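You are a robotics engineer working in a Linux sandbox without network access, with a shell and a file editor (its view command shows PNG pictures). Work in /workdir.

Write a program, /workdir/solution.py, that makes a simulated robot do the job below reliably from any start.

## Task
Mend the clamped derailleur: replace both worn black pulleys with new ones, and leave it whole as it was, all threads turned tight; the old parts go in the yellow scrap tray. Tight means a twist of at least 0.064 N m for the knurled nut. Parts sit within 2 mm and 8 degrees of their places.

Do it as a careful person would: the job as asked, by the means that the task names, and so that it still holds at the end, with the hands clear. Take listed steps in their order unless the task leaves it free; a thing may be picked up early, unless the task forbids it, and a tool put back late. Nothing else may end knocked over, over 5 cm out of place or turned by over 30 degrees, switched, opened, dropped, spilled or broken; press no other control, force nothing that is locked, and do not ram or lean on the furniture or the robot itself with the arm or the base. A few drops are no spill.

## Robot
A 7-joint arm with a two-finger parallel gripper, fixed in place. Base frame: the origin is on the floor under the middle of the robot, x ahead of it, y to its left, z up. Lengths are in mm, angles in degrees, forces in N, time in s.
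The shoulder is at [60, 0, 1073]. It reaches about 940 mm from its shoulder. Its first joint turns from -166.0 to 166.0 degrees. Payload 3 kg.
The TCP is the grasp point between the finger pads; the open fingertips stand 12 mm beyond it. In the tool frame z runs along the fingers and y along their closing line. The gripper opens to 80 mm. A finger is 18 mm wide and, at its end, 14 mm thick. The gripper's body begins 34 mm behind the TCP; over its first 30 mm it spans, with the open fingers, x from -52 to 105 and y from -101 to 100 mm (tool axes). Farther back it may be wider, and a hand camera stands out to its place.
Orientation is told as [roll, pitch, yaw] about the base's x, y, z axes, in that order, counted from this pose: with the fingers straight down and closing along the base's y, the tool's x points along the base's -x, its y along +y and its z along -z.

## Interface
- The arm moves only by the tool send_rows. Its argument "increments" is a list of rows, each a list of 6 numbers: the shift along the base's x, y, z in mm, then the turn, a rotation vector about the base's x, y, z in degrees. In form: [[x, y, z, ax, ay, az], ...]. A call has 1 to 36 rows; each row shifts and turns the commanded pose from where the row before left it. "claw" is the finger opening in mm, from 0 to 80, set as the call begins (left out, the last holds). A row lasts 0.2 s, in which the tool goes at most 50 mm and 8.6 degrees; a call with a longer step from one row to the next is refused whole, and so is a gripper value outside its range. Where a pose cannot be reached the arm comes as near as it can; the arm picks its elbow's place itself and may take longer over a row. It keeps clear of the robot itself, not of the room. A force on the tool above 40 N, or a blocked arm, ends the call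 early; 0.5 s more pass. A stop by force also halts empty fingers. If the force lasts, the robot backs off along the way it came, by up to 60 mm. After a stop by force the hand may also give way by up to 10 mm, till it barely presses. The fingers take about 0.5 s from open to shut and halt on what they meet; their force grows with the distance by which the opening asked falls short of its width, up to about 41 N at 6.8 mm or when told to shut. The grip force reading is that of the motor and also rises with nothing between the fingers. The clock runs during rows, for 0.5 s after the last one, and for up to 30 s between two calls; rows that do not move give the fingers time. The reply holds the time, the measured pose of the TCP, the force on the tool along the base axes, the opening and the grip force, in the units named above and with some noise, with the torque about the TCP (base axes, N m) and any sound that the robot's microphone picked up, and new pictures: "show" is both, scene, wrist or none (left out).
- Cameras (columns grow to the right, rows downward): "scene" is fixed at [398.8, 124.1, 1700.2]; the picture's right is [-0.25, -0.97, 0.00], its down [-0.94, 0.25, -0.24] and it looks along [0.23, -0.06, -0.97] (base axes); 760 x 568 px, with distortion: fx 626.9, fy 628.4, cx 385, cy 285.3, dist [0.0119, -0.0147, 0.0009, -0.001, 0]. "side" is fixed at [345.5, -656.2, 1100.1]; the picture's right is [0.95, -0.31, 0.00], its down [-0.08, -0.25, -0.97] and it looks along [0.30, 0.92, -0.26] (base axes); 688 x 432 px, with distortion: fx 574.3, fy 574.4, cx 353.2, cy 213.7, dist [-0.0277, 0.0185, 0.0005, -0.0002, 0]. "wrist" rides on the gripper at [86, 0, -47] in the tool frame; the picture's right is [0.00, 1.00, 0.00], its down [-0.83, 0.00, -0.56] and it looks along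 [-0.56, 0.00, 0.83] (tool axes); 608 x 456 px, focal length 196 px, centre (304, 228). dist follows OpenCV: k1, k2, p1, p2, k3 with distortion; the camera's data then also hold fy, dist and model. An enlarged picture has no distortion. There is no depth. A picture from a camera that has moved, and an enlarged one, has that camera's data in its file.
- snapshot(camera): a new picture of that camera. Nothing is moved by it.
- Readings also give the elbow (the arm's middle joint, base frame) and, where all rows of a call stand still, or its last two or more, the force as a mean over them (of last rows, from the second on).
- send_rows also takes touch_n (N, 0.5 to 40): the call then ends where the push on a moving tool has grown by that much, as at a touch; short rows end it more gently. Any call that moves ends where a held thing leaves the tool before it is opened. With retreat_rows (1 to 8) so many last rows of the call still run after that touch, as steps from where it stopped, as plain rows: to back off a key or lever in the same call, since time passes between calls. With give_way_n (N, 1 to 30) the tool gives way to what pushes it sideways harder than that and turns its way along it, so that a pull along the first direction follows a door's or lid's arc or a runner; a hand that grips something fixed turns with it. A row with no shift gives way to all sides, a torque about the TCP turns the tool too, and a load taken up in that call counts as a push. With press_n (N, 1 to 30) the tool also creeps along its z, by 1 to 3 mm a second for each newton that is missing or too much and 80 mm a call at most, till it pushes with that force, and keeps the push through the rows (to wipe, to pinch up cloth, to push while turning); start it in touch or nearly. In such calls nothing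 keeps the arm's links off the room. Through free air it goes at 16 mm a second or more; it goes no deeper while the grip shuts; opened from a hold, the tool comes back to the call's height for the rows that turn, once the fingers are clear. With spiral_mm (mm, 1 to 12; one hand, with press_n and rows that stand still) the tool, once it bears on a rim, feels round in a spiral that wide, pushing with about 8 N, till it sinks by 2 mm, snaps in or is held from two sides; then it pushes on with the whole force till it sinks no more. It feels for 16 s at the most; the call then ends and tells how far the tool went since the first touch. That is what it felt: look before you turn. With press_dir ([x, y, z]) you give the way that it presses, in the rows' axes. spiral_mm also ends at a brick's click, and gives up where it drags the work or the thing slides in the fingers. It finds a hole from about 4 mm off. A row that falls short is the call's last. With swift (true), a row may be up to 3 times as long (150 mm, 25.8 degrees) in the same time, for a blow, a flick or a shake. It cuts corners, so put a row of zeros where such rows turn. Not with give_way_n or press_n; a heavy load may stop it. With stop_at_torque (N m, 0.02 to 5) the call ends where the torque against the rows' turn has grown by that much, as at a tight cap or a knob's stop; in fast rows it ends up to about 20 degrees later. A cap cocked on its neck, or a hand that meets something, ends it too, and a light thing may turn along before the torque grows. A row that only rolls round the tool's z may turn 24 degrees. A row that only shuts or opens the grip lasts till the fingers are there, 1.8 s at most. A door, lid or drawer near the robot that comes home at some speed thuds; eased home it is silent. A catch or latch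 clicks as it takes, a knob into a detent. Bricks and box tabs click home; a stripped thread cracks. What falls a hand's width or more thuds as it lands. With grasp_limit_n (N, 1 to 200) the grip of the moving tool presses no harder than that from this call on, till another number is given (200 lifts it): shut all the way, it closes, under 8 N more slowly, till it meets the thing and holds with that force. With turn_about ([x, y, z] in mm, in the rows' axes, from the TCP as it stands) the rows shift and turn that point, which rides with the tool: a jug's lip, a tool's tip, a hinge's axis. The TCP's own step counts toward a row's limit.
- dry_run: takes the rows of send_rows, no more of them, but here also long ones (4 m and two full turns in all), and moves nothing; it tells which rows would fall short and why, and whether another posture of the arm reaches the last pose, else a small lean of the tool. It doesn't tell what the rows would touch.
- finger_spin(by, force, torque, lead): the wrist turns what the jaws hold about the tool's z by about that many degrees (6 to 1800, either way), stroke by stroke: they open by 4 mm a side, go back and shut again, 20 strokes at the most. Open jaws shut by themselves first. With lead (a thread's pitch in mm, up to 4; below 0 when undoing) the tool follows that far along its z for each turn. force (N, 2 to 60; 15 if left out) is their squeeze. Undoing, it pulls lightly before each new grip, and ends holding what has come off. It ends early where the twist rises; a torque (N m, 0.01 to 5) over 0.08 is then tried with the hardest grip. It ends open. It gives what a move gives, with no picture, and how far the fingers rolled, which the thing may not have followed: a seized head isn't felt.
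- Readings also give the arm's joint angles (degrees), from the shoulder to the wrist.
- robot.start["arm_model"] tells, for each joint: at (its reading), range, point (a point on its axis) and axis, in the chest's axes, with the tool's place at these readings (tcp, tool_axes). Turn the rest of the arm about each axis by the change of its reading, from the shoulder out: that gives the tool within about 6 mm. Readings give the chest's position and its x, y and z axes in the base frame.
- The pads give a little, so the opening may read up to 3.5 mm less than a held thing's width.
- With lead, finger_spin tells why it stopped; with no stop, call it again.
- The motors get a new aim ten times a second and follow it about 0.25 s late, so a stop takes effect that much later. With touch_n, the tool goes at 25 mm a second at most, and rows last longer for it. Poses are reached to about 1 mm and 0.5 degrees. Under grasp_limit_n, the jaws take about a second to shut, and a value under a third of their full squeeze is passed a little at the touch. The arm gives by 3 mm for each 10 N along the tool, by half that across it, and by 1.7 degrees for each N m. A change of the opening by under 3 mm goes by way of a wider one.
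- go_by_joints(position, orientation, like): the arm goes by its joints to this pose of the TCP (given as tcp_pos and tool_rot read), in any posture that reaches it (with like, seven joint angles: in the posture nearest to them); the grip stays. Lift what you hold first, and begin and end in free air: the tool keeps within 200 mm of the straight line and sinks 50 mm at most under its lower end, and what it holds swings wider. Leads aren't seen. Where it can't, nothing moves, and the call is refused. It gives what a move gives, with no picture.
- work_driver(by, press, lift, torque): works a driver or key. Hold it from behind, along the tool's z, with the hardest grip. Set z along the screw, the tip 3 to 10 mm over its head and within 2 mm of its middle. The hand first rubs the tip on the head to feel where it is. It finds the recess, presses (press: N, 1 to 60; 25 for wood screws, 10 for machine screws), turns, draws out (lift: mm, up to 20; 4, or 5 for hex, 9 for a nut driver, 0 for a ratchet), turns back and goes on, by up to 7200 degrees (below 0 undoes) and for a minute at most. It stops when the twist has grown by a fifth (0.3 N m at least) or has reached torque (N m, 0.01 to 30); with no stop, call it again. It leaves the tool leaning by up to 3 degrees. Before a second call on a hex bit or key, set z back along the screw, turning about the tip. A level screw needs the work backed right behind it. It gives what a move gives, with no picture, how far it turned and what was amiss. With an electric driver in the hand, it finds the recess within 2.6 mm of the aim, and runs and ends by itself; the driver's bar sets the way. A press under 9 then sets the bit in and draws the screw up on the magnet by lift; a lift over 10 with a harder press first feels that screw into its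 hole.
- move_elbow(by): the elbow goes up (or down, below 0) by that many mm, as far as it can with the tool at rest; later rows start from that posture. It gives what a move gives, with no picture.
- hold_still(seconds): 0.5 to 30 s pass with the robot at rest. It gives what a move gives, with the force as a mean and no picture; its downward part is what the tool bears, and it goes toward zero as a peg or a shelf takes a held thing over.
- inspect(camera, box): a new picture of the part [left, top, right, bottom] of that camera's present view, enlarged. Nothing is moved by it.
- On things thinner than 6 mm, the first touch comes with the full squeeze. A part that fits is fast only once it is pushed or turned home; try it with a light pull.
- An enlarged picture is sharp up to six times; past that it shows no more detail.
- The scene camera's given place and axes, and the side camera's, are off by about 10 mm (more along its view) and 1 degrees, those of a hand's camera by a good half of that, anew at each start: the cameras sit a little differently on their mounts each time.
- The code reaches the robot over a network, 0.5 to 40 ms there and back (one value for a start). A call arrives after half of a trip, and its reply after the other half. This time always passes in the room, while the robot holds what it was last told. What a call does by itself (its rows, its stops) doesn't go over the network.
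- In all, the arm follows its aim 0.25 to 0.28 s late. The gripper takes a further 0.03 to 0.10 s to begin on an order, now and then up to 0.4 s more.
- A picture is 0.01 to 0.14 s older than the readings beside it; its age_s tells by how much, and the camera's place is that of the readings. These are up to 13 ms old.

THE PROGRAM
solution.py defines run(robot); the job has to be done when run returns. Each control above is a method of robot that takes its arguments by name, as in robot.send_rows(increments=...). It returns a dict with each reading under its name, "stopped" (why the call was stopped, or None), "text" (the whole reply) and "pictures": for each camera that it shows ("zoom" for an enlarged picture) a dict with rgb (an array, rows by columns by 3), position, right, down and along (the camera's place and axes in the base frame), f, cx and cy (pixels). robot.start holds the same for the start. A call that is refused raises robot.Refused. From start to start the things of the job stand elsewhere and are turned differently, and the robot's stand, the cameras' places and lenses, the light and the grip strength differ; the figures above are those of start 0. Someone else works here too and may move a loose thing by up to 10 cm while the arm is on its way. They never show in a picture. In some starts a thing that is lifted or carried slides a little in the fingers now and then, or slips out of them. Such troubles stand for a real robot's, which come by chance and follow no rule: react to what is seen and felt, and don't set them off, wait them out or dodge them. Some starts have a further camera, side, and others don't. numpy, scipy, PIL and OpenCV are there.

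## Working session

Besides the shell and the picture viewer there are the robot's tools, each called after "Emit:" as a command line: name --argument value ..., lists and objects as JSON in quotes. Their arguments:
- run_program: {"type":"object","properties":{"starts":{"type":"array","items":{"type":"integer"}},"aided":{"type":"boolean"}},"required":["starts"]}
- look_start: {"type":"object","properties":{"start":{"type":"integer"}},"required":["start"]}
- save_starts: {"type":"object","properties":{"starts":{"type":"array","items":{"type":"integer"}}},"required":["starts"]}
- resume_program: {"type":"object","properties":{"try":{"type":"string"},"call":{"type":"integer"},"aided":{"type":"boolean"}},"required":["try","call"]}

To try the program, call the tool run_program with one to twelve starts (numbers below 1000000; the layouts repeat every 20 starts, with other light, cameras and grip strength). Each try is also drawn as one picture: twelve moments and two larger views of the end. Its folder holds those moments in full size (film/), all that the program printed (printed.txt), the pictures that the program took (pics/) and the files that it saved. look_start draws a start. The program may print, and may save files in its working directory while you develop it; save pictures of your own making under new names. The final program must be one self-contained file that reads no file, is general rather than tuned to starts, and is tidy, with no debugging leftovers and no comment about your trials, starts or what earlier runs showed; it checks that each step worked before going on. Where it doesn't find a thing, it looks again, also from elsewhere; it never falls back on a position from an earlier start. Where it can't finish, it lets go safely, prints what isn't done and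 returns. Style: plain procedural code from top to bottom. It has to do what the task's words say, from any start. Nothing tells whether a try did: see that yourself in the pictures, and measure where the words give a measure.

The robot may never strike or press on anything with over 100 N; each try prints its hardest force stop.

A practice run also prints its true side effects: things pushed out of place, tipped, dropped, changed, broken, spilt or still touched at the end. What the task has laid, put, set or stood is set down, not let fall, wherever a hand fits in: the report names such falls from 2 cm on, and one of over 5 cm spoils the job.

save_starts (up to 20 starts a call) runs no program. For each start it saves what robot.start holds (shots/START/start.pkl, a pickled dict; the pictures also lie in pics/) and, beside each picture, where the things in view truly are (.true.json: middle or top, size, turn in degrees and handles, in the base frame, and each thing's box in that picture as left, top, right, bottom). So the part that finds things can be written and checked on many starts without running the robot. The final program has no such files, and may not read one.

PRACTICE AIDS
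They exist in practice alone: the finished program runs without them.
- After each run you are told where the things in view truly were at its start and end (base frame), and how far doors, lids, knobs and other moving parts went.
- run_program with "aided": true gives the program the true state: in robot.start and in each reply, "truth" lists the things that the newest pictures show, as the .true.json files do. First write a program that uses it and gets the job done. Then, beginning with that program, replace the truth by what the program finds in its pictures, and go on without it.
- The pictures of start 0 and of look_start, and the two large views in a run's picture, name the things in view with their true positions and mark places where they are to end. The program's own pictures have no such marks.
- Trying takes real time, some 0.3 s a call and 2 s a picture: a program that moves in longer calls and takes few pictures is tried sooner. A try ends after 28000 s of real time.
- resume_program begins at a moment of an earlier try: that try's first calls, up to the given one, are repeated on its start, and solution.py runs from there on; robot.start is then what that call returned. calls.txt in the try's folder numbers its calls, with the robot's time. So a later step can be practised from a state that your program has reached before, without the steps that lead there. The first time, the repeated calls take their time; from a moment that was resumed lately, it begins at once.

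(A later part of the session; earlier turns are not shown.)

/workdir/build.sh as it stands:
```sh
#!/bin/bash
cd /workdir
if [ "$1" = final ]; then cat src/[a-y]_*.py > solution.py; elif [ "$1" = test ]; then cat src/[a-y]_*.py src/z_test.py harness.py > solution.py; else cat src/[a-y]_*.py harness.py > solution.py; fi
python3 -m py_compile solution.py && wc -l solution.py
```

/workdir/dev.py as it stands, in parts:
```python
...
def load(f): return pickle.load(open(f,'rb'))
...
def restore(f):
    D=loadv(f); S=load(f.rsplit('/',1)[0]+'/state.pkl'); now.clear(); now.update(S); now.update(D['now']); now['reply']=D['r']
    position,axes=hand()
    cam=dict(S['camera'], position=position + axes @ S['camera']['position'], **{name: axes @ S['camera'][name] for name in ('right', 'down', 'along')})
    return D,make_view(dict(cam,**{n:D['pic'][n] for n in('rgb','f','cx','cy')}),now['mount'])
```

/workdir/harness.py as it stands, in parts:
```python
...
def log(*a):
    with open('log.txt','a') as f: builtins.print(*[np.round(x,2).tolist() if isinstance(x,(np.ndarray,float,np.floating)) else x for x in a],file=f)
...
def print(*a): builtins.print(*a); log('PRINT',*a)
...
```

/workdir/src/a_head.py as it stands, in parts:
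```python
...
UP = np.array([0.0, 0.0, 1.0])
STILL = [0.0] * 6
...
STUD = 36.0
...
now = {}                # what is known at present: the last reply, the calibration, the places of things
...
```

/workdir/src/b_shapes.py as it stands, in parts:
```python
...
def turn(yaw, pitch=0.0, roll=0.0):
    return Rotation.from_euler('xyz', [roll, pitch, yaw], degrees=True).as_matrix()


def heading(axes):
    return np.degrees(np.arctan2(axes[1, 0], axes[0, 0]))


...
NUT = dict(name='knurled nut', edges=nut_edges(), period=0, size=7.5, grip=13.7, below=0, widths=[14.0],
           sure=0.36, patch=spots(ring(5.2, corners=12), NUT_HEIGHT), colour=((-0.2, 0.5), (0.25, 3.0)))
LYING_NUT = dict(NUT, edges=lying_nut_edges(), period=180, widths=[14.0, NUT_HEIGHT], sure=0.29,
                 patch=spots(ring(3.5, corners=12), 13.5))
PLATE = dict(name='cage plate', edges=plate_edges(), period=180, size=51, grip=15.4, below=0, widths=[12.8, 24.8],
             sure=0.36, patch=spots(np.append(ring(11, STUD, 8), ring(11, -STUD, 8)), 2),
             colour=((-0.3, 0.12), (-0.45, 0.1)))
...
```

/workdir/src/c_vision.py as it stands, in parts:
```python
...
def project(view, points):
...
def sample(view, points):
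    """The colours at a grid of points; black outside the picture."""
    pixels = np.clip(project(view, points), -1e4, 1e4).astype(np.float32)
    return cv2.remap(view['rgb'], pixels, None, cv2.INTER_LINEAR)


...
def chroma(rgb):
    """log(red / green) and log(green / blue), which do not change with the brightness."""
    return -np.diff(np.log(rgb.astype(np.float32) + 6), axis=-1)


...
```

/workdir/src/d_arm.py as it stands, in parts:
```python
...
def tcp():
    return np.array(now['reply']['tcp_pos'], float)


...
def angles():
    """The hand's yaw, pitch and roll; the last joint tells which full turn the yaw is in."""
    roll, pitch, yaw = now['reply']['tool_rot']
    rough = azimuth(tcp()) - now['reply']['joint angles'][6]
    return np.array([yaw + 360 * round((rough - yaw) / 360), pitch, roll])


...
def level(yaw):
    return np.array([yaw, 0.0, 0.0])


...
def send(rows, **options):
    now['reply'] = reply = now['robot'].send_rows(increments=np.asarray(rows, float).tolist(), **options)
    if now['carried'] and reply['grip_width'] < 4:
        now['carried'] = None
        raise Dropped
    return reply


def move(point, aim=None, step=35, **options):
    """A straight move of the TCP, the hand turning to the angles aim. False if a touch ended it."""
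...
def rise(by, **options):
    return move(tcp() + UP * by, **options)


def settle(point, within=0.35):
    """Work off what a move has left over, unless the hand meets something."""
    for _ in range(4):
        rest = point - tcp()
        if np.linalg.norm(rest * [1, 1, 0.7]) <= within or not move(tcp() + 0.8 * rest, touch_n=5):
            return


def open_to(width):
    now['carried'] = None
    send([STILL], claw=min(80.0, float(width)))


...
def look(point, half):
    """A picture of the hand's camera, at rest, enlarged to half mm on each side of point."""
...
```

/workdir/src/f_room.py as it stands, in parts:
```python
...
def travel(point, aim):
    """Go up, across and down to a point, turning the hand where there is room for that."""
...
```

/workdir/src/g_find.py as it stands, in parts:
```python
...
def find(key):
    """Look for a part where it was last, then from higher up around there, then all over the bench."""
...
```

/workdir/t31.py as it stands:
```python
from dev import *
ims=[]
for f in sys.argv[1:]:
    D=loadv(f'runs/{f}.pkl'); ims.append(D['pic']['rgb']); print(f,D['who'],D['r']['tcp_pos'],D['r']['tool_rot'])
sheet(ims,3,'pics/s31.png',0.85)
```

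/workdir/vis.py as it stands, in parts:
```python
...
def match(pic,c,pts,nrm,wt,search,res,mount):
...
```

View /workdir/pics/s31.png

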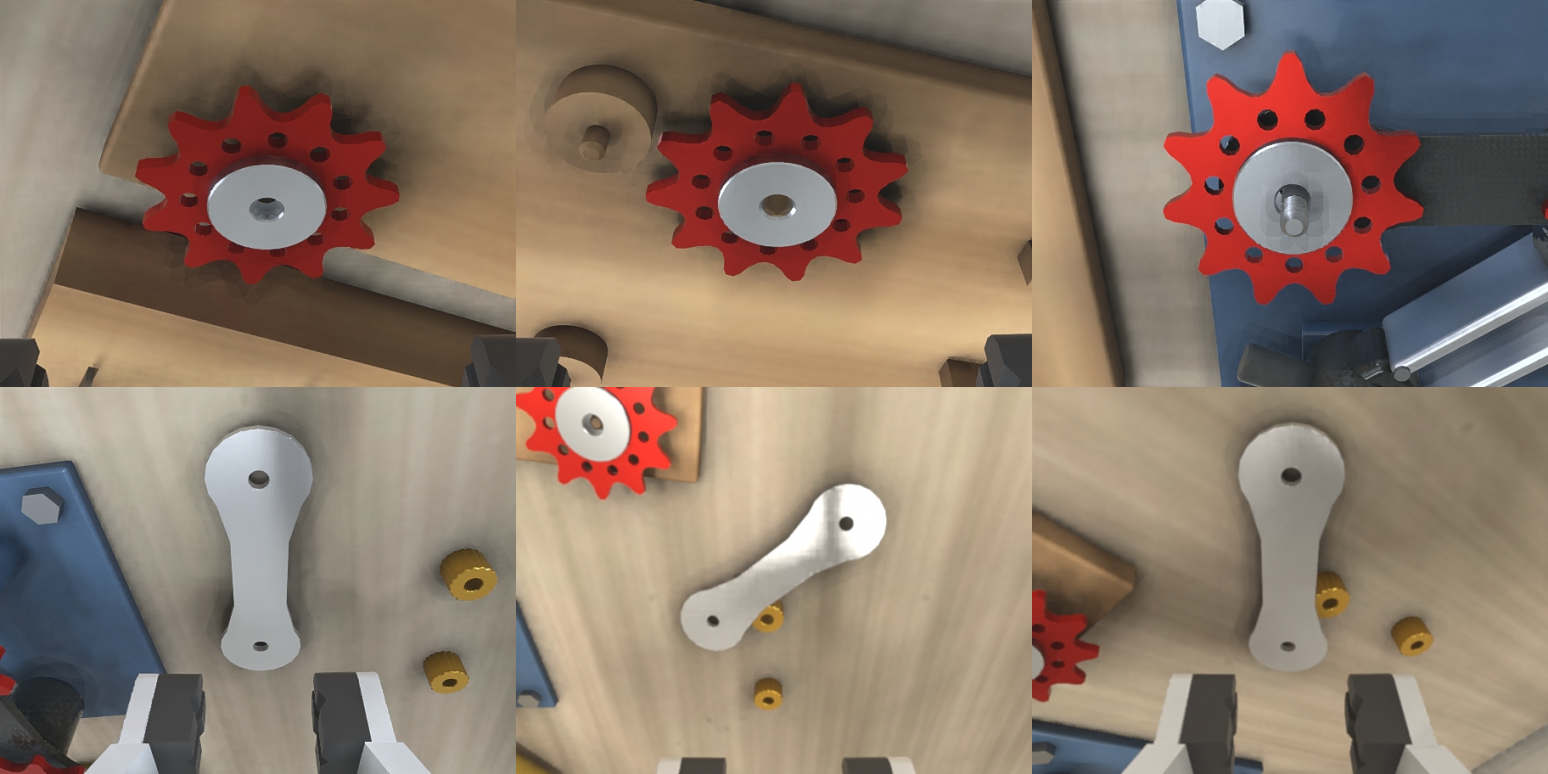

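```bash
cd /workdir && cat > seg.py <<'E'
import sys,re
run,a,b,pat=sys.argv[1],int(sys.argv[2]),int(sys.argv[3]),sys.argv[4] if len(sys.argv)>4 else '.'
n=0
for l in open(f'/workdir/runs/{run}/log.txt'):
    m=re.match(r'#(\d+)',l)
    if m: n=int(m[1])
    if a<=n<=b and re.search(pat,l): print(('' if m else f'#{n}')+l.rstrip()[:175])
E
echo == 4; python3 seg.py 026_start4 520 620 "choose_grip|free_spot|measure_grip \[| 2 \[|stopped"; echo == 2; python3 seg.py 026_start2 102 300 "choose_grip|free_spot| 2 \[|stopped|bring/pick [0-9]|tip -"; echo == 5; python3 seg.py 026_start5 322 410 "choose_grip|fit |stopped|bring/pick [0-9]|PIC" | head -40
```

```text
== 4
#527    choose_grip [-45.17, 0.0, -0.0] [0.0, 0.0, 15.4] 38.8
#532    fit cage plate 2 [446.44, -291.04, 740.38] yaw 44.88 slant 0.38 score 0.73 TRUE [446.0, -291.0, 744.0] yaw -135.0 tilt 0
#538    free_spot [445.85, -290.58, 740.08] [-45.1, 0.0, 0.0]
#543    measure_grip [0.09, -0.14, -15.74] [-0.48, 0.1, 89.91]
#547 park/set_down/move 688.1 445.4 -290.9 756.2 r 0.1 0.0 -45.1 F 0.1 0.4 0.1 Mz -0.01 w 26.5 g 47.8 j2 29/-52 stopped in row 7: touch | 1.19 0.28 -11.17
#556    choose_grip [-45.04, 0.0, -0.0] [0.0, 0.0, 15.4] 38.8
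#561    fit cage plate 2 [445.47, -290.99, 740.51] yaw 45.02 slant 0.39 score 0.73 TRUE [445.0, -291.0, 744.0] yaw -135.0 tilt 0
#569    free_spot [445.85, -290.58, 740.08] [-45.1, 0.0, 0.0]
#574    measure_grip [-0.23, -0.14, -15.47] [-0.06, 0.11, 89.59]
#578 park/set_down/move 720.1 446.8 -292.1 755.6 r 0.1 -0.1 -45.2 F 0.2 0.2 1.2 Mz -0.02 w 26.6 g 47.9 j2 29/-50 stopped in row 9: touch | 0.61 -0.65 -12.64
#587    choose_grip [-45.3, 0.0, -0.0] [0.0, 0.0, 15.4] 38.8
#592    fit cage plate 2 [446.87, -291.96, 740.39] yaw 44.51 slant 0.48 score 0.73 TRUE [447.0, -292.0, 744.0] yaw -135.0 tilt 0
#598 pick/settle/move 738.6 446.5 -292.7 755.2 r -0.3 -0.1 -45.3 F -1.0 0.4 1.4 Mz 0.02 w 38.6 g 0.1 j2 29/-49 stopped in row 1: touch | 0.21 0.59 -0.0
#600    free_spot [445.85, -290.58, 740.08] [-45.1, 0.0, 0.0]
#605    measure_grip [-0.44, -0.02, -14.84] [-0.34, -0.16, 89.71]
#612 park/set_down/move 754.1 446.9 -291.6 755.2 r -0.3 -0.1 -44.9 F -0.5 -1.2 0.8 Mz 0.0 w 26.7 g 47.9 j2 29/-47 stopped in row 7: touch | -1.52 -0.58 -11.77
== 2
#120    choose_grip [-50.08, -12.0, -0.0] [3.77, -4.5, 16.39] 24.0
#125    fit knurled nut 2 [513.75, 202.6, 747.68] yaw 38.81 slant 6.28 score 0.29 TRUE [514.0, 202.0, 754.0] yaw 135.0 tilt 88
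#129    choose_grip [-53.47, -12.0, -0.0] [0.0, 0.0, 15.14] 24.0
#134    fit knurled nut 2 [520.39, 194.57, 751.05] yaw 37.54 slant 12.29 score 0.2 TRUE [514.0, 202.0, 754.0] yaw 135.0 tilt 88
#138    choose_grip [-52.49, -12.0, -0.0] [1.79, -2.33, 15.76] 24.0
#143    fit knurled nut 2 [519.56, 195.56, 751.69] yaw 37.26 slant 10.1 score 0.2 TRUE [514.0, 202.0, 754.0] yaw 135.0 tilt 88
#147    choose_grip [-53.77, -12.0, -0.0] [0.0, 0.0, 15.14] 16.0
#152    fit knurled nut 2 [519.47, 195.17, 751.46] yaw 36.3 slant 9.82 score 0.2 TRUE [514.0, 202.0, 754.0] yaw 135.0 tilt 88
#156    choose_grip [-51.96, -12.0, -0.0] [1.81, -2.31, 15.76] 16.0
#161    fit knurled nut 2 [518.47, 196.7, 753.52] yaw 37.17 slant 7.89 score 0.2 TRUE [514.0, 202.0, 754.0] yaw 135.0 tilt 88
#165    choose_grip [36.43, -12.0, -0.0] [0.0, 0.0, 15.14] 28.0
#170    fit knurled nut 2 [517.62, 197.71, 756.51] yaw 37.6 slant 10.81 score 0.19 TRUE [514.0, 202.0, 754.0] yaw 135.0 tilt 88
#174    choose_grip [39.69, -12.0, -0.0] [0.0, 0.0, 15.14] 20.0
#179    fit knurled nut 2 [505.67, 192.83, 762.11] yaw 38.7 slant 10.73 score 0.29 TRUE [514.0, 202.0, 754.0] yaw 135.0 tilt 88
#183    choose_grip [-51.07, -12.0, -0.0] [3.69, -4.57, 16.39] 16.0
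#188    fit knurled nut 2 [505.58, 193.32, 760.98] yaw 38.35 slant 9.16 score 0.25 TRUE [514.0, 202.0, 754.0] yaw 135.0 tilt 88
#212    choose_grip [-53.33, -12.0, -0.0] [-1.75, 2.35, 14.52] 24.0
#217    fit knurled nut 2 [519.55, 194.98, 751.72] yaw 37.17 slant 11.08 score 0.2 TRUE [514.0, 202.0, 754.0] yaw 135.0 tilt 88
#221    choose_grip [33.02, -12.0, -0.0] [-2.46, -1.6, 14.52] 28.0
#226    fit knurled nut 2 [518.04, 195.78, 752.74] yaw 34.64 slant 9.61 score 0.21 TRUE [514.0, 202.0, 754.0] yaw 135.0 tilt 88
#230    choose_grip [38.63, -12.0, -0.0] [2.29, 1.83, 15.76] 28.0
#235    fit knurled nut 2 [515.14, 201.31, 747.27] yaw 36.41 slant 7.61 score 0.35 TRUE [514.0, 202.0, 754.0] yaw 135.0 tilt 88
#246 bring/bring/pick 309.3 517.9 203.9 764.8 r -0.6 -12.4 36.5 F -0.37 -0.48 3.21 Mz -0.05 w 16.4 g 45.4 j2 29/-48 | 0.0 0.0 0.0
#252    choose_grip [35.21, -12.0, -0.0] [2.4, 1.69, 15.76] 20.0
#257    fit knurled nut 2 [516.09, 199.72, 747.21] yaw 35.95 slant 3.32 score 0.41 TRUE [516.0, 199.0, 754.0] yaw 134.0 tilt 88
#263 bring/pick/move 324.5 518.1 202.0 779.9 r 0.1 -11.8 35.9 F -0.2 -0.2 1.8 Mz 0.0 w 19.4 g 0.2 j2 27/-56 stopped in row 5: touch | 1.28 -0.09 -31.93
#269    choose_grip [126.45, -12.0, -0.0] [1.74, -2.36, 14.52] 16.0
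#274    fit knurled nut 2 [515.58, 197.2, 747.36] yaw 37.27 slant 2.46 score 0.53 TRUE [515.0, 197.0, 754.0] yaw 136.0 tilt 88
#283 bring/bring/pick 344.6 517.6 194.7 761.8 r 0.0 -12.1 127.5 F 0.1 -0.15 0.53 Mz 0.0 w 9.7 g 45.0 j2 41/-166 | 0.0 0.0 0.0
#284    free_spot [403.96, 87.95, 740.09] [-89.91, 42.0, 0.0]
#289 bring/tip/move 366.5 403.2 87.7 755.3 r 0.2 41.8 -89.7 F 0.0 -0.7 1.6 Mz 0.01 w 9.7 g 44.9 j2 22/-64 stopped in row 10: touch | 2.66 -0.05 -18.21
#293    tip -89.91
== 5
#330 find/look_closely/look PIC
#334 pick/find/look PIC
#334    fit worn black pulley 1 [670.48, 177.65, 790.38] yaw -1.09 slant 23.45 score 0.59 TRUE [671.0, 178.0, 794.0] yaw -82.0 tilt 25
#337 find/look_closely/look PIC
#337    fit worn black pulley 1 [670.5, 177.14, 790.41] yaw 29.7 slant 24.22 score 0.59 TRUE [671.0, 178.0, 794.0] yaw -82.0 tilt 25
#337    choose_grip [37.88, 17.01, -17.51] [0.45, 5.23, 11.67] 61.7
#341 bring/pick/look PIC
#341    fit worn black pulley 2 [670.6, 176.61, 790.0] yaw 29.7 slant 24.99 score 0.56 TRUE [671.0, 178.0, 794.0] yaw -82.0 tilt 25
#341    fit worn black pulley 1 [670.41, 176.56, 790.38] yaw 29.74 slant 24.94 score 0.54 TRUE [671.0, 178.0, 794.0] yaw -82.0 tilt 25
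#352 bring/bring/pick 484.1 668.3 181.4 797.6 r -17.0 17.6 38.1 F -7.1 1.78 0.59 Mz 0.17 w 46.9 g 40.7 j2 43/23 | 0.0 0.0 0.0
#353 bring/pick/move 485.2 668.3 181.9 797.9 r -17.1 18.0 38.1 F -0.2 -0.4 -1.2 Mz -0.01 w 46.9 g 41.1 j2 43/24 stopped in row 3: touch | 0.85 9.81 21.89
#359 find/look_closely/look PIC
#363 pick/find/look PIC
#363    fit worn black pulley 1 [671.08, 180.33, 788.46] yaw 4.18 slant 22.19 score 0.51 TRUE [671.0, 182.0, 793.0] yaw -77.0 tilt 23
#366 find/look_closely/look PIC
#366    fit worn black pulley 1 [671.43, 180.58, 787.66] yaw 4.22 slant 21.94 score 0.51 TRUE [671.0, 182.0, 793.0] yaw -77.0 tilt 23
#369 find/look_closely/look PIC
#373 pick/find/look PIC
#376 pick/find/look PIC
#376    fit worn black pulley 1 [670.47, 179.73, 789.36] yaw 3.85 slant 22.54 score 0.53 TRUE [671.0, 182.0, 793.0] yaw -77.0 tilt 23
#379 find/look_closely/look PIC
#379    fit worn black pulley 1 [877.54, 73.58, 780.51] yaw 11.19 slant 5.3 score 0.15 TRUE [671.0, 182.0, 793.0] yaw -77.0 tilt 23
#379    fit worn black pulley 1 [739.0, 178.74, 751.1] yaw 10.99 slant 9.92 score 0.17 TRUE [671.0, 182.0, 793.0] yaw -77.0 tilt 23
#383 pick/find/look PIC
#386 pick/find/look PIC
#386    fit worn black pulley 1 [860.17, 14.38, 791.42] yaw 4.74 slant 1.31 score 0.17 TRUE [671.0, 182.0, 793.0] yaw -77.0 tilt 23
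#389 pick/find/look PIC
#392 pick/find/look PIC
#395 pick/find/look PIC
#395    fit worn black pulley 1 [433.1, 123.27, 793.78] yaw 8.83 slant 0.9 score 0.16 TRUE [671.0, 182.0, 793.0] yaw -77.0 tilt 23
#398 pick/find/look PIC
#401 pick/find/look PIC
#401PRINT Stopped: the worn black pulley was not found. Not done: scrap the worn pulleys; fit the new pulleys; put the plate back; screw the nuts on and tighten them; check the tr
```

```bash
cd /workdir && python3 seg.py 026_start7 808 910 "choose_grip|fit |stopped|bring/pick [0-9]|PIC" | cut -c1-140| head -50; python3 t31.py $(ls runs/026_start7/v08[1-9]*.pkl | head -6 | sed 's/runs\///; s/.pkl//')
```

```text
#816 find/look_closely/look PIC
#820 pick/find/look PIC
#820    fit knurled nut 1 [603.62, 205.48, 794.52] yaw 105.3 slant 17.69 score 0.43 TRUE [618.0, 231.0, 798.0] yaw -37.0 tilt 0
#823 find/look_closely/look PIC
#823    fit knurled nut 1 [622.77, 222.07, 793.09] yaw 1.58 slant 4.87 score 0.27 TRUE [618.0, 231.0, 798.0] yaw -37.0 tilt 0
#823    fit knurled nut 1 [603.32, 187.78, 793.07] yaw 101.07 slant 21.22 score 0.31 TRUE [618.0, 231.0, 798.0] yaw -37.0 tilt 0
#823    choose_grip [101.07, -12.0, -0.0] [0.0, 0.0, 15.14] 28.0
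#828 bring/pick/look PIC
#828    fit knurled nut 2 [603.67, 186.86, 794.26] yaw 101.0 slant 22.25 score 0.2 TRUE [618.0, 231.0, 798.0] yaw -37.0 tilt 0
#828    fit knurled nut 1 [603.62, 187.69, 795.14] yaw 98.93 slant 20.9 score 0.29 TRUE [618.0, 231.0, 798.0] yaw -37.0 tilt 0
#831 find/look_closely/look PIC
#835 pick/find/look PIC
#835    fit knurled nut 1 [550.0, 299.62, 729.98] yaw 96.48 slant 15.7 score 0.34 TRUE [509.0, 194.0, 751.0] yaw 59.0 tilt 90
#838 find/look_closely/look PIC
#838    fit knurled nut 1 [549.13, 299.38, 727.34] yaw 95.94 slant 9.76 score 0.25 TRUE [509.0, 194.0, 751.0] yaw 59.0 tilt 90
#838    fit knurled nut 1 [541.12, 277.78, 732.05] yaw 94.49 slant 10.42 score 0.18 TRUE [509.0, 194.0, 751.0] yaw 59.0 tilt 90
#842 pick/find/look PIC
#842    fit knurled nut 1 [549.87, 299.26, 729.15] yaw 96.0 slant 14.75 score 0.37 TRUE [509.0, 194.0, 751.0] yaw 59.0 tilt 90
#845 find/look_closely/look PIC
#845    fit knurled nut 1 [549.59, 299.72, 726.49] yaw 97.01 slant 9.6 score 0.26 TRUE [509.0, 194.0, 751.0] yaw 59.0 tilt 90
#845    fit knurled nut 1 [543.3, 276.86, 735.54] yaw 86.66 slant 4.86 score 0.19 TRUE [509.0, 194.0, 751.0] yaw 59.0 tilt 90
#849 pick/find/look PIC
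#849    fit knurled nut 1 [576.74, 224.49, 768.72] yaw 98.92 slant 13.82 score 0.35 TRUE [618.0, 231.0, 798.0] yaw -37.0 tilt 0
#852 find/look_closely/look PIC
#852    fit knurled nut 1 [573.5, 222.13, 770.28] yaw 87.86 slant 9.89 score 0.2 TRUE [618.0, 231.0, 798.0] yaw -37.0 tilt 0
#856 pick/find/look PIC
#856    fit knurled nut 1 [513.73, 268.16, 789.88] yaw 114.4 slant 13.81 score 0.3 TRUE [509.0, 194.0, 751.0] yaw 59.0 tilt 90
#859 find/look_closely/look PIC
#859    fit knurled nut 1 [506.98, 261.51, 790.98] yaw 123.0 slant 3.84 score 0.21 TRUE [509.0, 194.0, 751.0] yaw 59.0 tilt 90
#859    fit knurled nut 1 [507.98, 268.03, 791.02] yaw 120.0 slant 7.26 score 0.25 TRUE [509.0, 194.0, 751.0] yaw 59.0 tilt 90
#859    fit knurled nut 1 [552.29, 294.57, 732.41] yaw 98.98 slant 11.91 score 0.33 TRUE [509.0, 194.0, 751.0] yaw 59.0 tilt 90
#862 find/look_closely/look PIC
#862    fit knurled nut 1 [550.17, 298.26, 727.78] yaw 97.3 slant 8.03 score 0.24 TRUE [509.0, 194.0, 751.0] yaw 59.0 tilt 90
#862    fit knurled nut 1 [551.98, 297.07, 732.7] yaw 1.09 slant 3.65 score 0.21 TRUE [509.0, 194.0, 751.0] yaw 59.0 tilt 90
#862    fit knurled nut 1 [484.54, 321.92, 725.27] yaw 127.94 slant 23.22 score 0.36 TRUE [509.0, 194.0, 751.0] yaw 59.0 tilt 90
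#865 find/look_closely/look PIC
#865    fit knurled nut 1 [487.06, 339.0, 720.52] yaw 118.33 slant 3.64 score 0.23 TRUE [509.0, 194.0, 751.0] yaw 59.0 tilt 90
#865    fit knurled nut 1 [488.95, 333.08, 726.98] yaw 101.79 slant 10.4 score 0.24 TRUE [509.0, 194.0, 751.0] yaw 59.0 tilt 90
#869 pick/find/look PIC
#872 pick/find/look PIC
#872    fit knurled nut 1 [587.14, 285.23, 788.19] yaw -4.05 slant 1.17 score 0.29 TRUE [618.0, 231.0, 798.0] yaw -37.0 tilt 0
#875 find/look_closely/look PIC
#875    fit knurled nut 1 [574.52, 277.71, 788.13] yaw 73.03 slant 3.99 score 0.19 TRUE [618.0, 231.0, 798.0] yaw -37.0 tilt 0
#875    fit knurled nut 1 [577.68, 274.29, 787.77] yaw 83.2 slant 5.51 score 0.2 TRUE [618.0, 231.0, 798.0] yaw -37.0 tilt 0
#879 pick/find/look PIC
#882 pick/find/look PIC
#882    fit knurled nut 1 [509.49, 195.0, 744.54] yaw 1.77 slant 9.37 score 0.49 TRUE [509.0, 194.0, 751.0] yaw 59.0 tilt 90
#885 find/look_closely/look PIC
#885    fit knurled nut 1 [519.59, 207.62, 749.24] yaw 124.23 slant 1.63 score 0.18 TRUE [509.0, 194.0, 751.0] yaw 59.0 tilt 90
#885    fit knurled nut 1 [500.78, 188.69, 751.06] yaw 113.9 slant 7.0 score 0.24 TRUE [509.0, 194.0, 751.0] yaw 59.0 tilt 90
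026_start7/v0816 find/look_closely/look [617.6, 159.7, 832.5] [-0.2, 0.0, 134.9]
026_start7/v0820 pick/find/look [618.2, 159.8, 930.9] [0.3, 0.1, 135.0]
026_start7/v0823 find/look_closely/look [604.4, 204.3, 832.2] [0.0, -0.1, 135.0]
026_start7/v0828 bring/pick/look [602.8, 187.0, 846.3] [-0.1, -11.9, 100.9]
026_start7/v0831 find/look_closely/look [603.8, 188.8, 832.8] [0.0, 0.1, 101.2]
026_start7/v0835 pick/find/look [603.7, 188.2, 930.1] [0.0, 0.1, 101.2]
```

View /workdir/pics/s31.png

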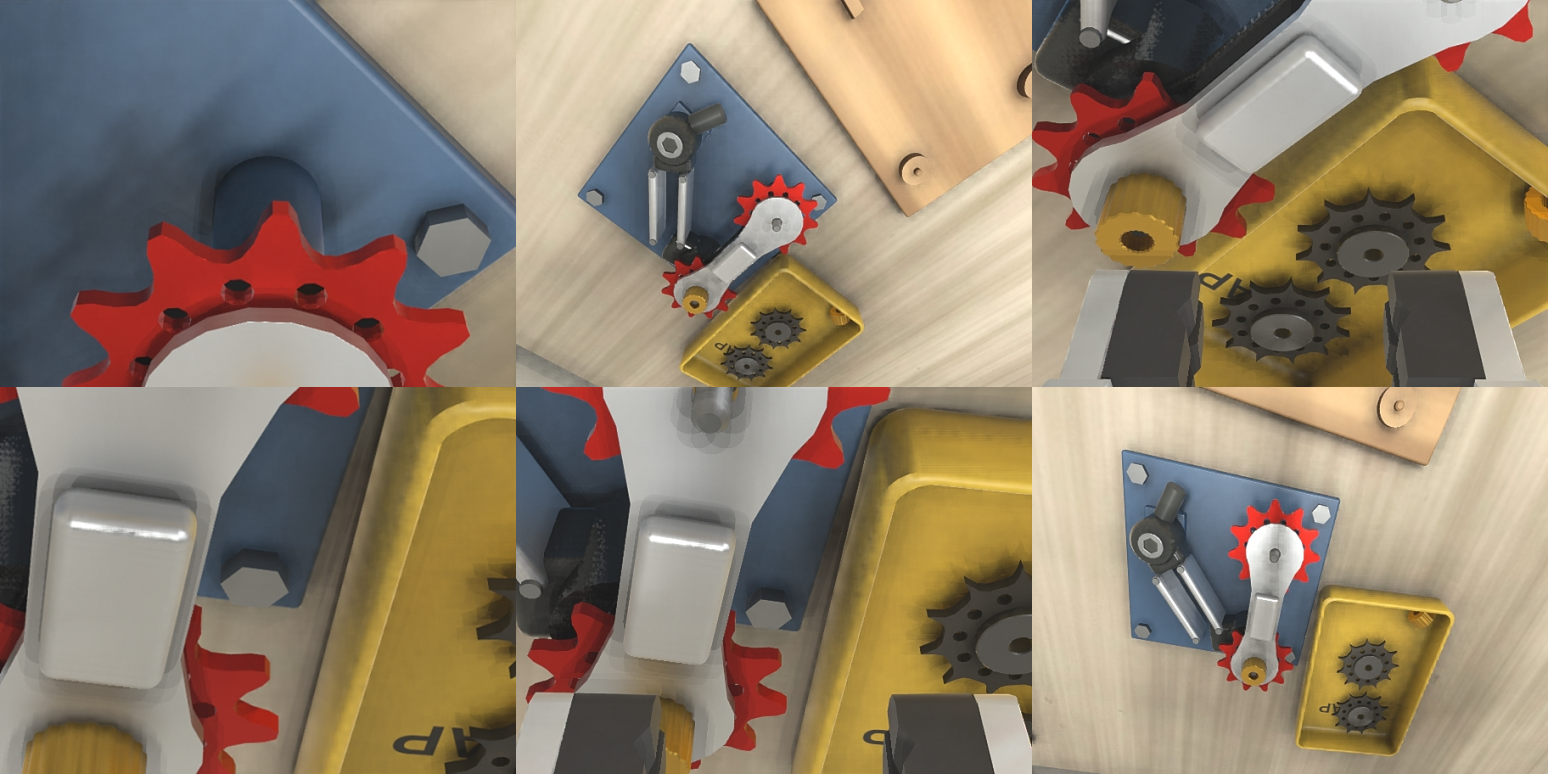

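```bash
cd /workdir && cat > t33.py <<'E'
from dev import *
import re
for d in sorted(glob.glob('runs/026_*')+glob.glob('runs/025_*')):
    N=[];Ly=[];T=[]
    for f in sorted(glob.glob(d+'/v*.pkl')):
        D=load(f)
        if not ('find' in D['who'] or 'pick/look' in D['who']) or 'bench colour' not in D['now']: continue
        D,view=restore(f)
        for t in D['truth']:
            if t['name']=='knurled nut':
                c=np.array(t['centre']); ly=60<t['tilt']<120
                pts=(LYING_NUT['patch']+c-[0,0,7.4]) if ly else NUT['patch']+c-[0,0,5]
                px=project(view,pts)
                if (px>5).all() and (px<[600,330]).all():
                    col=np.median(chroma(sample(view,[pts]))[0],0)-now['bench colour']
                    if col[1]>0.15: (Ly if ly else N).append(col)
            if t['name']=='yellow scrap tray' and 'centre' in t:
                c=np.array(t['centre']); R=turn(t['yaw'])
                pts=np.array([[x,y,z] for x in np.linspace(-44,44,12) for y in np.linspace(-68,68,15) for z in (0,)])@R.T+c
                rgb=sample(view,[pts])[0]; col=chroma(rgb)-now['bench colour']; ok=rgb.any(-1)&(col[:,1]>0.25)
                T+=list(col[ok])
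    q=lambda a:np.round(np.percentile(np.array(a)[:,0],[3,50,97]),2).tolist()+np.round(np.percentile(np.array(a)[:,1],[3,50,97]),2).tolist() if len(a) else None
    print(d[5:],'nut',q(N),'lying',q(Ly),'tray',q(T))
E
python3 t33.py
```

```text
025_start40 nut [0.15, 0.17, 0.17, 0.64, 0.66, 0.71] lying None tray [0.07, 0.11, 0.16, 0.3, 0.63, 0.78]
025_start41 nut [0.16, 0.18, 0.18, 0.62, 0.69, 0.7] lying [0.18, 0.18, 0.19, 0.65, 0.67, 0.69] tray [0.08, 0.12, 0.15, 0.38, 0.63, 0.78]
025_start42 nut [-0.01, 0.17, 0.19, 0.42, 0.67, 0.7] lying None tray [0.06, 0.11, 0.17, 0.3, 0.63, 0.8]
025_start43 nut [0.16, 0.17, 0.18, 0.63, 0.67, 0.71] lying None tray [0.08, 0.12, 0.16, 0.39, 0.65, 0.81]
025_start44 nut [0.16, 0.18, 0.18, 0.67, 0.69, 0.7] lying None tray [0.08, 0.12, 0.16, 0.41, 0.66, 0.81]
025_start45 nut [0.17, 0.18, 0.18, 0.64, 0.67, 0.69] lying None tray [0.08, 0.12, 0.16, 0.3, 0.6, 0.75]
025_start46 nut [0.17, 0.17, 0.18, 0.68, 0.69, 0.71] lying None tray [0.08, 0.12, 0.15, 0.39, 0.65, 0.81]
025_start47 nut [-0.1, 0.17, 0.19, 0.3, 0.68, 0.7] lying None tray [0.06, 0.11, 0.16, 0.3, 0.61, 0.8]
025_start48 nut [0.16, 0.17, 0.17, 0.64, 0.67, 0.69] lying None tray [0.07, 0.11, 0.15, 0.35, 0.61, 0.76]
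025_start49 nut [0.17, 0.17, 0.17, 0.64, 0.67, 0.68] lying None tray [0.06, 0.11, 0.17, 0.29, 0.62, 0.78]
025_start50 nut [-0.05, 0.17, 0.17, 0.41, 0.66, 0.7] lying [0.17, 0.17, 0.17, 0.64, 0.66, 0.69] tray [0.08, 0.11, 0.15, 0.36, 0.63, 0.78]
025_start51 nut [0.17, 0.18, 0.18, 0.66, 0.69, 0.71] lying None tray [0.09, 0.12, 0.16, 0.42, 0.65, 0.81]
026_start0 nut [0.01, 0.16, 0.17, 0.54, 0.63, 0.69] lying None tray [0.07, 0.11, 0.16, 0.3, 0.59, 0.77]
026_start1 nut [0.17, 0.17, 0.18, 0.67, 0.69, 0.71] lying None tray [0.08, 0.12, 0.15, 0.4, 0.66, 0.81]
026_start10 nut [-0.04, 0.17, 0.18, 0.37, 0.7, 0.72] lying [0.0, 0.17, 0.18, 0.36, 0.63, 0.71] tray [0.08, 0.12, 0.15, 0.37, 0.66, 0.79]
026_start11 nut [0.1, 0.18, 0.18, 0.57, 0.69, 0.71] lying [0.12, 0.15, 0.18, 0.67, 0.68, 0.7] tray [0.08, 0.12, 0.15, 0.43, 0.67, 0.8]
026_start2 nut None lying [0.08, 0.12, 0.2, 0.54, 0.65, 0.74] tray [0.06, 0.1, 0.18, 0.33, 0.64, 0.8]
026_start3 nut [-0.02, 0.17, 0.18, 0.54, 0.71, 0.73] lying None tray [0.08, 0.12, 0.15, 0.44, 0.7, 0.83]
026_start4 nut [-0.09, 0.1, 0.17, 0.2, 0.65, 0.7] lying None tray [0.07, 0.12, 0.17, 0.31, 0.63, 0.79]
026_start5 nut [-0.14, 0.17, 0.18, 0.34, 0.7, 0.72] lying None tray [0.07, 0.12, 0.16, 0.32, 0.66, 0.81]
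026_start6 nut [0.08, 0.17, 0.18, 0.61, 0.68, 0.71] lying None tray [0.08, 0.12, 0.16, 0.42, 0.66, 0.8]
026_start7 nut [0.07, 0.17, 0.18, 0.48, 0.68, 0.7] lying [0.05, 0.17, 0.18, 0.26, 0.64, 0.7] tray [0.06, 0.11, 0.16, 0.32, 0.63, 0.82]
026_start8 nut [0.15, 0.17, 0.18, 0.6, 0.68, 0.7] lying None tray [0.08, 0.11, 0.15, 0.41, 0.66, 0.78]
026_start9 nut [0.16, 0.17, 0.17, 0.61, 0.64, 0.69] lying None tray [0.06, 0.11, 0.16, 0.3, 0.63, 0.79]
```

```bash
cd /workdir && python3 seg.py 026_start3 225 275 "choose_grip| 2 \[|stopped|bring/pick [0-9]|look PIC|open_to" | cut -c1-150; python3 seg.py 026_start11 605 660 "bring/pick [0-9]|stopped" | cut -c1-150; python3 seg.py 026_start8 225 290 "bring/pick [0-9]|stopped" | cut -c1-150; cp src/z_test.py bak/z_drop.py
cat > src/z_test.py <<'E'
import pickle
def run(robot):
    now.clear(); now.update(pickle.load(open('/workdir/runs/026_start3/state.pkl','rb')))
    now.update(robot=robot, reply=robot.start, carried=None); now['aim']=angles()
    now['things']['left nut']=NUT,(np.array([517,192,740.]),np.eye(3)); now['things']['right nut']=NUT,(np.array([517,245,740.]),np.eye(3))
    now['things']['plate']=PLATE,(np.array([592,216,746.]),turn(-36))
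    find('plate'); pose=now['things']['plate'][1]
    yaw=heading(pose[1])+180*round((144-heading(pose[1]))/180)
    head=pose[0]+turn(yaw)@[STUD,0,0]
    open_to(42); travel(head+UP*45,level(yaw)); settle(head+UP*45)
    move(head+UP*8.5,step=3,touch_n=4)
    send([STILL]*3,claw=0,grasp_limit_n=3)
    look(head,70)
    for k in range(4):
        rise(28,step=5); look(tcp()-UP*30,70); robot.snapshot(camera='scene')
    robot.snapshot(camera='side')
E
./build.sh test
```

```text
#230 bring/bring/open_to 340.9 463.7 189.4 831.8 r -0.1 0.4 90.3 F 0.19 0.04 -0.23 Mz 0.02 w 27.4 g 0.1 j2 13/-37 | 0.0 0.0 0.0
#234 find/look_closely/look PIC
#238 pick/find/look PIC
#241 find/look_closely/look PIC
#241    choose_grip [-35.88, 0.0, -0.0] [0.0, 0.0, 15.4] 26.8
#242 bring/pick/open_to 359.1 593.7 217.2 847.2 r 0.1 -0.1 90.2 F 0.39 0.16 -0.04 Mz -0.02 w 27.4 g 0.1 j2 27/-55 | 0.0 0.0 0.0
#246 bring/pick/look PIC
#246    fit cage plate 2 [592.43, 216.37, 745.99] yaw 144.01 slant 1.21 score 0.82 TRUE [592.0, 216.0, 744.0] yaw -36.0 tilt 179
#252 bring/bring/pick 371.0 592.7 216.6 761.8 r -0.2 0.2 -35.9 F 0.04 0.06 -0.02 Mz -0.01 w 0.1 g 36.4 j2 36/-4 | 0.0 0.0 0.0
#253 bring/pick/open_to 371.9 592.8 216.6 761.8 r -0.2 0.2 -35.9 F 0.28 0.32 0.02 Mz 0.0 w 27.1 g 0.1 j2 36/-4 | 0.0 0.0 0.0
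#258 find/look_closely/look PIC
#258    choose_grip [-35.98, 0.0, -0.0] [0.0, 0.0, 15.4] 18.8
#259 bring/pick/open_to 377.4 592.3 215.7 848.1 r 0.0 0.1 -35.9 F -0.02 0.05 0.06 Mz -0.03 w 19.1 g 0.0 j2 24/-2 | 0.0 0.0 0.0
#263 bring/pick/look PIC
#263    fit cage plate 2 [592.54, 216.27, 746.06] yaw 144.06 slant 0.84 score 0.84 TRUE [592.0, 216.0, 744.0] yaw -36.0 tilt 179
#267 bring/bring/pick 385.0 592.4 216.1 762.1 r 0.4 0.2 -35.9 F 0.18 0.13 0.1 Mz -0.01 w 0.2 g 37.0 j2 35/-8 | 0.0 0.0 0.0
#268 bring/pick/open_to 385.9 592.4 216.2 762.1 r 0.4 0.2 -35.9 F -0.23 -0.09 -0.14 Mz 0.02 w 18.8 g 0.0 j2 35/-8 | 0.0 0.0 0.0
#273 find/look_closely/look PIC
#273    choose_grip [-36.02, 0.0, -0.0] [0.0, 0.0, 15.4] 26.8
#274 bring/pick/open_to 391.6 593.4 216.1 848.1 r 0.0 -0.1 -35.9 F 0.15 0.3 -0.12 Mz 0.01 w 26.9 g 0.0 j2 24/-3 | 0.0 0.0 0.0
#630 bring/pick/move 833.1 585.4 228.6 765.9 r -0.5 -0.2 82.1 F -0.8 -0.4 -1.2 Mz 0.01 w 26.8 g 0.1 j2 35/-15 stopped in row 8: touch | -0.38 -0.76 -3
#652 bring/bring/pick 854.9 586.3 227.7 761.3 r -0.1 0.1 -8.2 F 0.21 0.15 0.0 Mz 0.01 w 0.0 g 30.4 j2 36/25 | 0.0 0.0 0.0
#252 bring/bring/pick 375.3 566.3 167.4 762.5 r 11.7 -0.9 39.9 F 0.18 0.0 -0.15 Mz -0.01 w 0.0 g 30.4 j2 34/-66 | 0.0 0.0 0.0
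#270 bring/bring/pick 392.4 566.1 167.6 763.2 r 11.4 -2.1 39.6 F -0.03 -0.01 -0.13 Mz -0.01 w 0.0 g 30.1 j2 34/-68 | 0.0 0.0 0.0
#287 bring/bring/pick 410.8 566.1 167.1 763.3 r 1.9 11.9 -50.5 F -0.18 0.15 -0.01 Mz 0.03 w 0.0 g 29.5 j2 32/-33 | 0.0 0.0 0.0
1275 solution.py
```

Emit:
resume_program --try "026_start3" --call 232 --aided true

```text
start 3: the program ran to its end; ended at 375 s after 37 calls; force stops 0; side effects: none; picture: runs/027_start3/film.png
truly, at the start (base frame, mm): cage plate middle [668.0, 195.0, 795.0], turned -90.0 degrees; new red pulley middle [554.0, 92.0, 762.0], turned -95.0 degrees; new red pulley middle [548.0, 16.0, 762.0], turned -95.0 degrees; knurled nut middle [668.0, 231.0, 798.0], turned -90.0 degrees; knurled nut middle [668.0, 159.0, 798.0], turned -90.0 degrees; worn black pulley middle [668.0, 231.0, 787.0], turned -90.0 degrees; worn black pulley middle [668.0, 159.0, 787.0], turned -90.0 degrees; yellow scrap tray top [708.0, 350.0, 744.0], turned -90.0 degrees; yellow scrap tray middle [708.0, 350.0, 753.0], turned -90.0 degrees; peg board middle [601.0, 50.0, 751.0], turned -95.0 degrees
truly, at the end (base frame, mm): cage plate middle [668.0, 195.0, 795.0], turned -90.0 degrees; new red pulley middle [554.0, 92.0, 762.0], turned -95.0 degrees; new red pulley middle [548.0, 16.0, 762.0], turned -95.0 degrees; knurled nut middle [511.0, 187.0, 745.0], turned -142.0 degrees; knurled nut middle [668.0, 159.0, 798.0], turned -90.0 degrees; worn black pulley middle [668.0, 231.0, 787.0], turned -90.0 degrees; worn black pulley middle [668.0, 159.0, 787.0], turned -90.0 degrees; yellow scrap tray top [708.0, 350.0, 744.0], turned -90.0 degrees; yellow scrap tray middle [708.0, 350.0, 753.0],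 turned -90.0 degrees; peg board middle [601.0, 50.0, 751.0], turned -95.0 degrees; leaflet middle [974.0, 112.0, 873.0], turned -91.0 degrees; shiny twenty-five-tooth sprocket middle [705.0, -90.0, 799.0], turned -90.0 degrees; shiny eighteen-tooth sprocket middle [656.0, -90.0, 785.0], turned -90.0 degrees; shiny twenty-two-tooth sprocket middle [752.0, -90.0, 793.0], turned -90.0 degrees; shiny fourteen-tooth sprocket middle [608.0, -90.0, 777.0], turned -90.0 degrees; slotted block middle [703.0, -90.0, 751.0], turned -90.0 degrees
```

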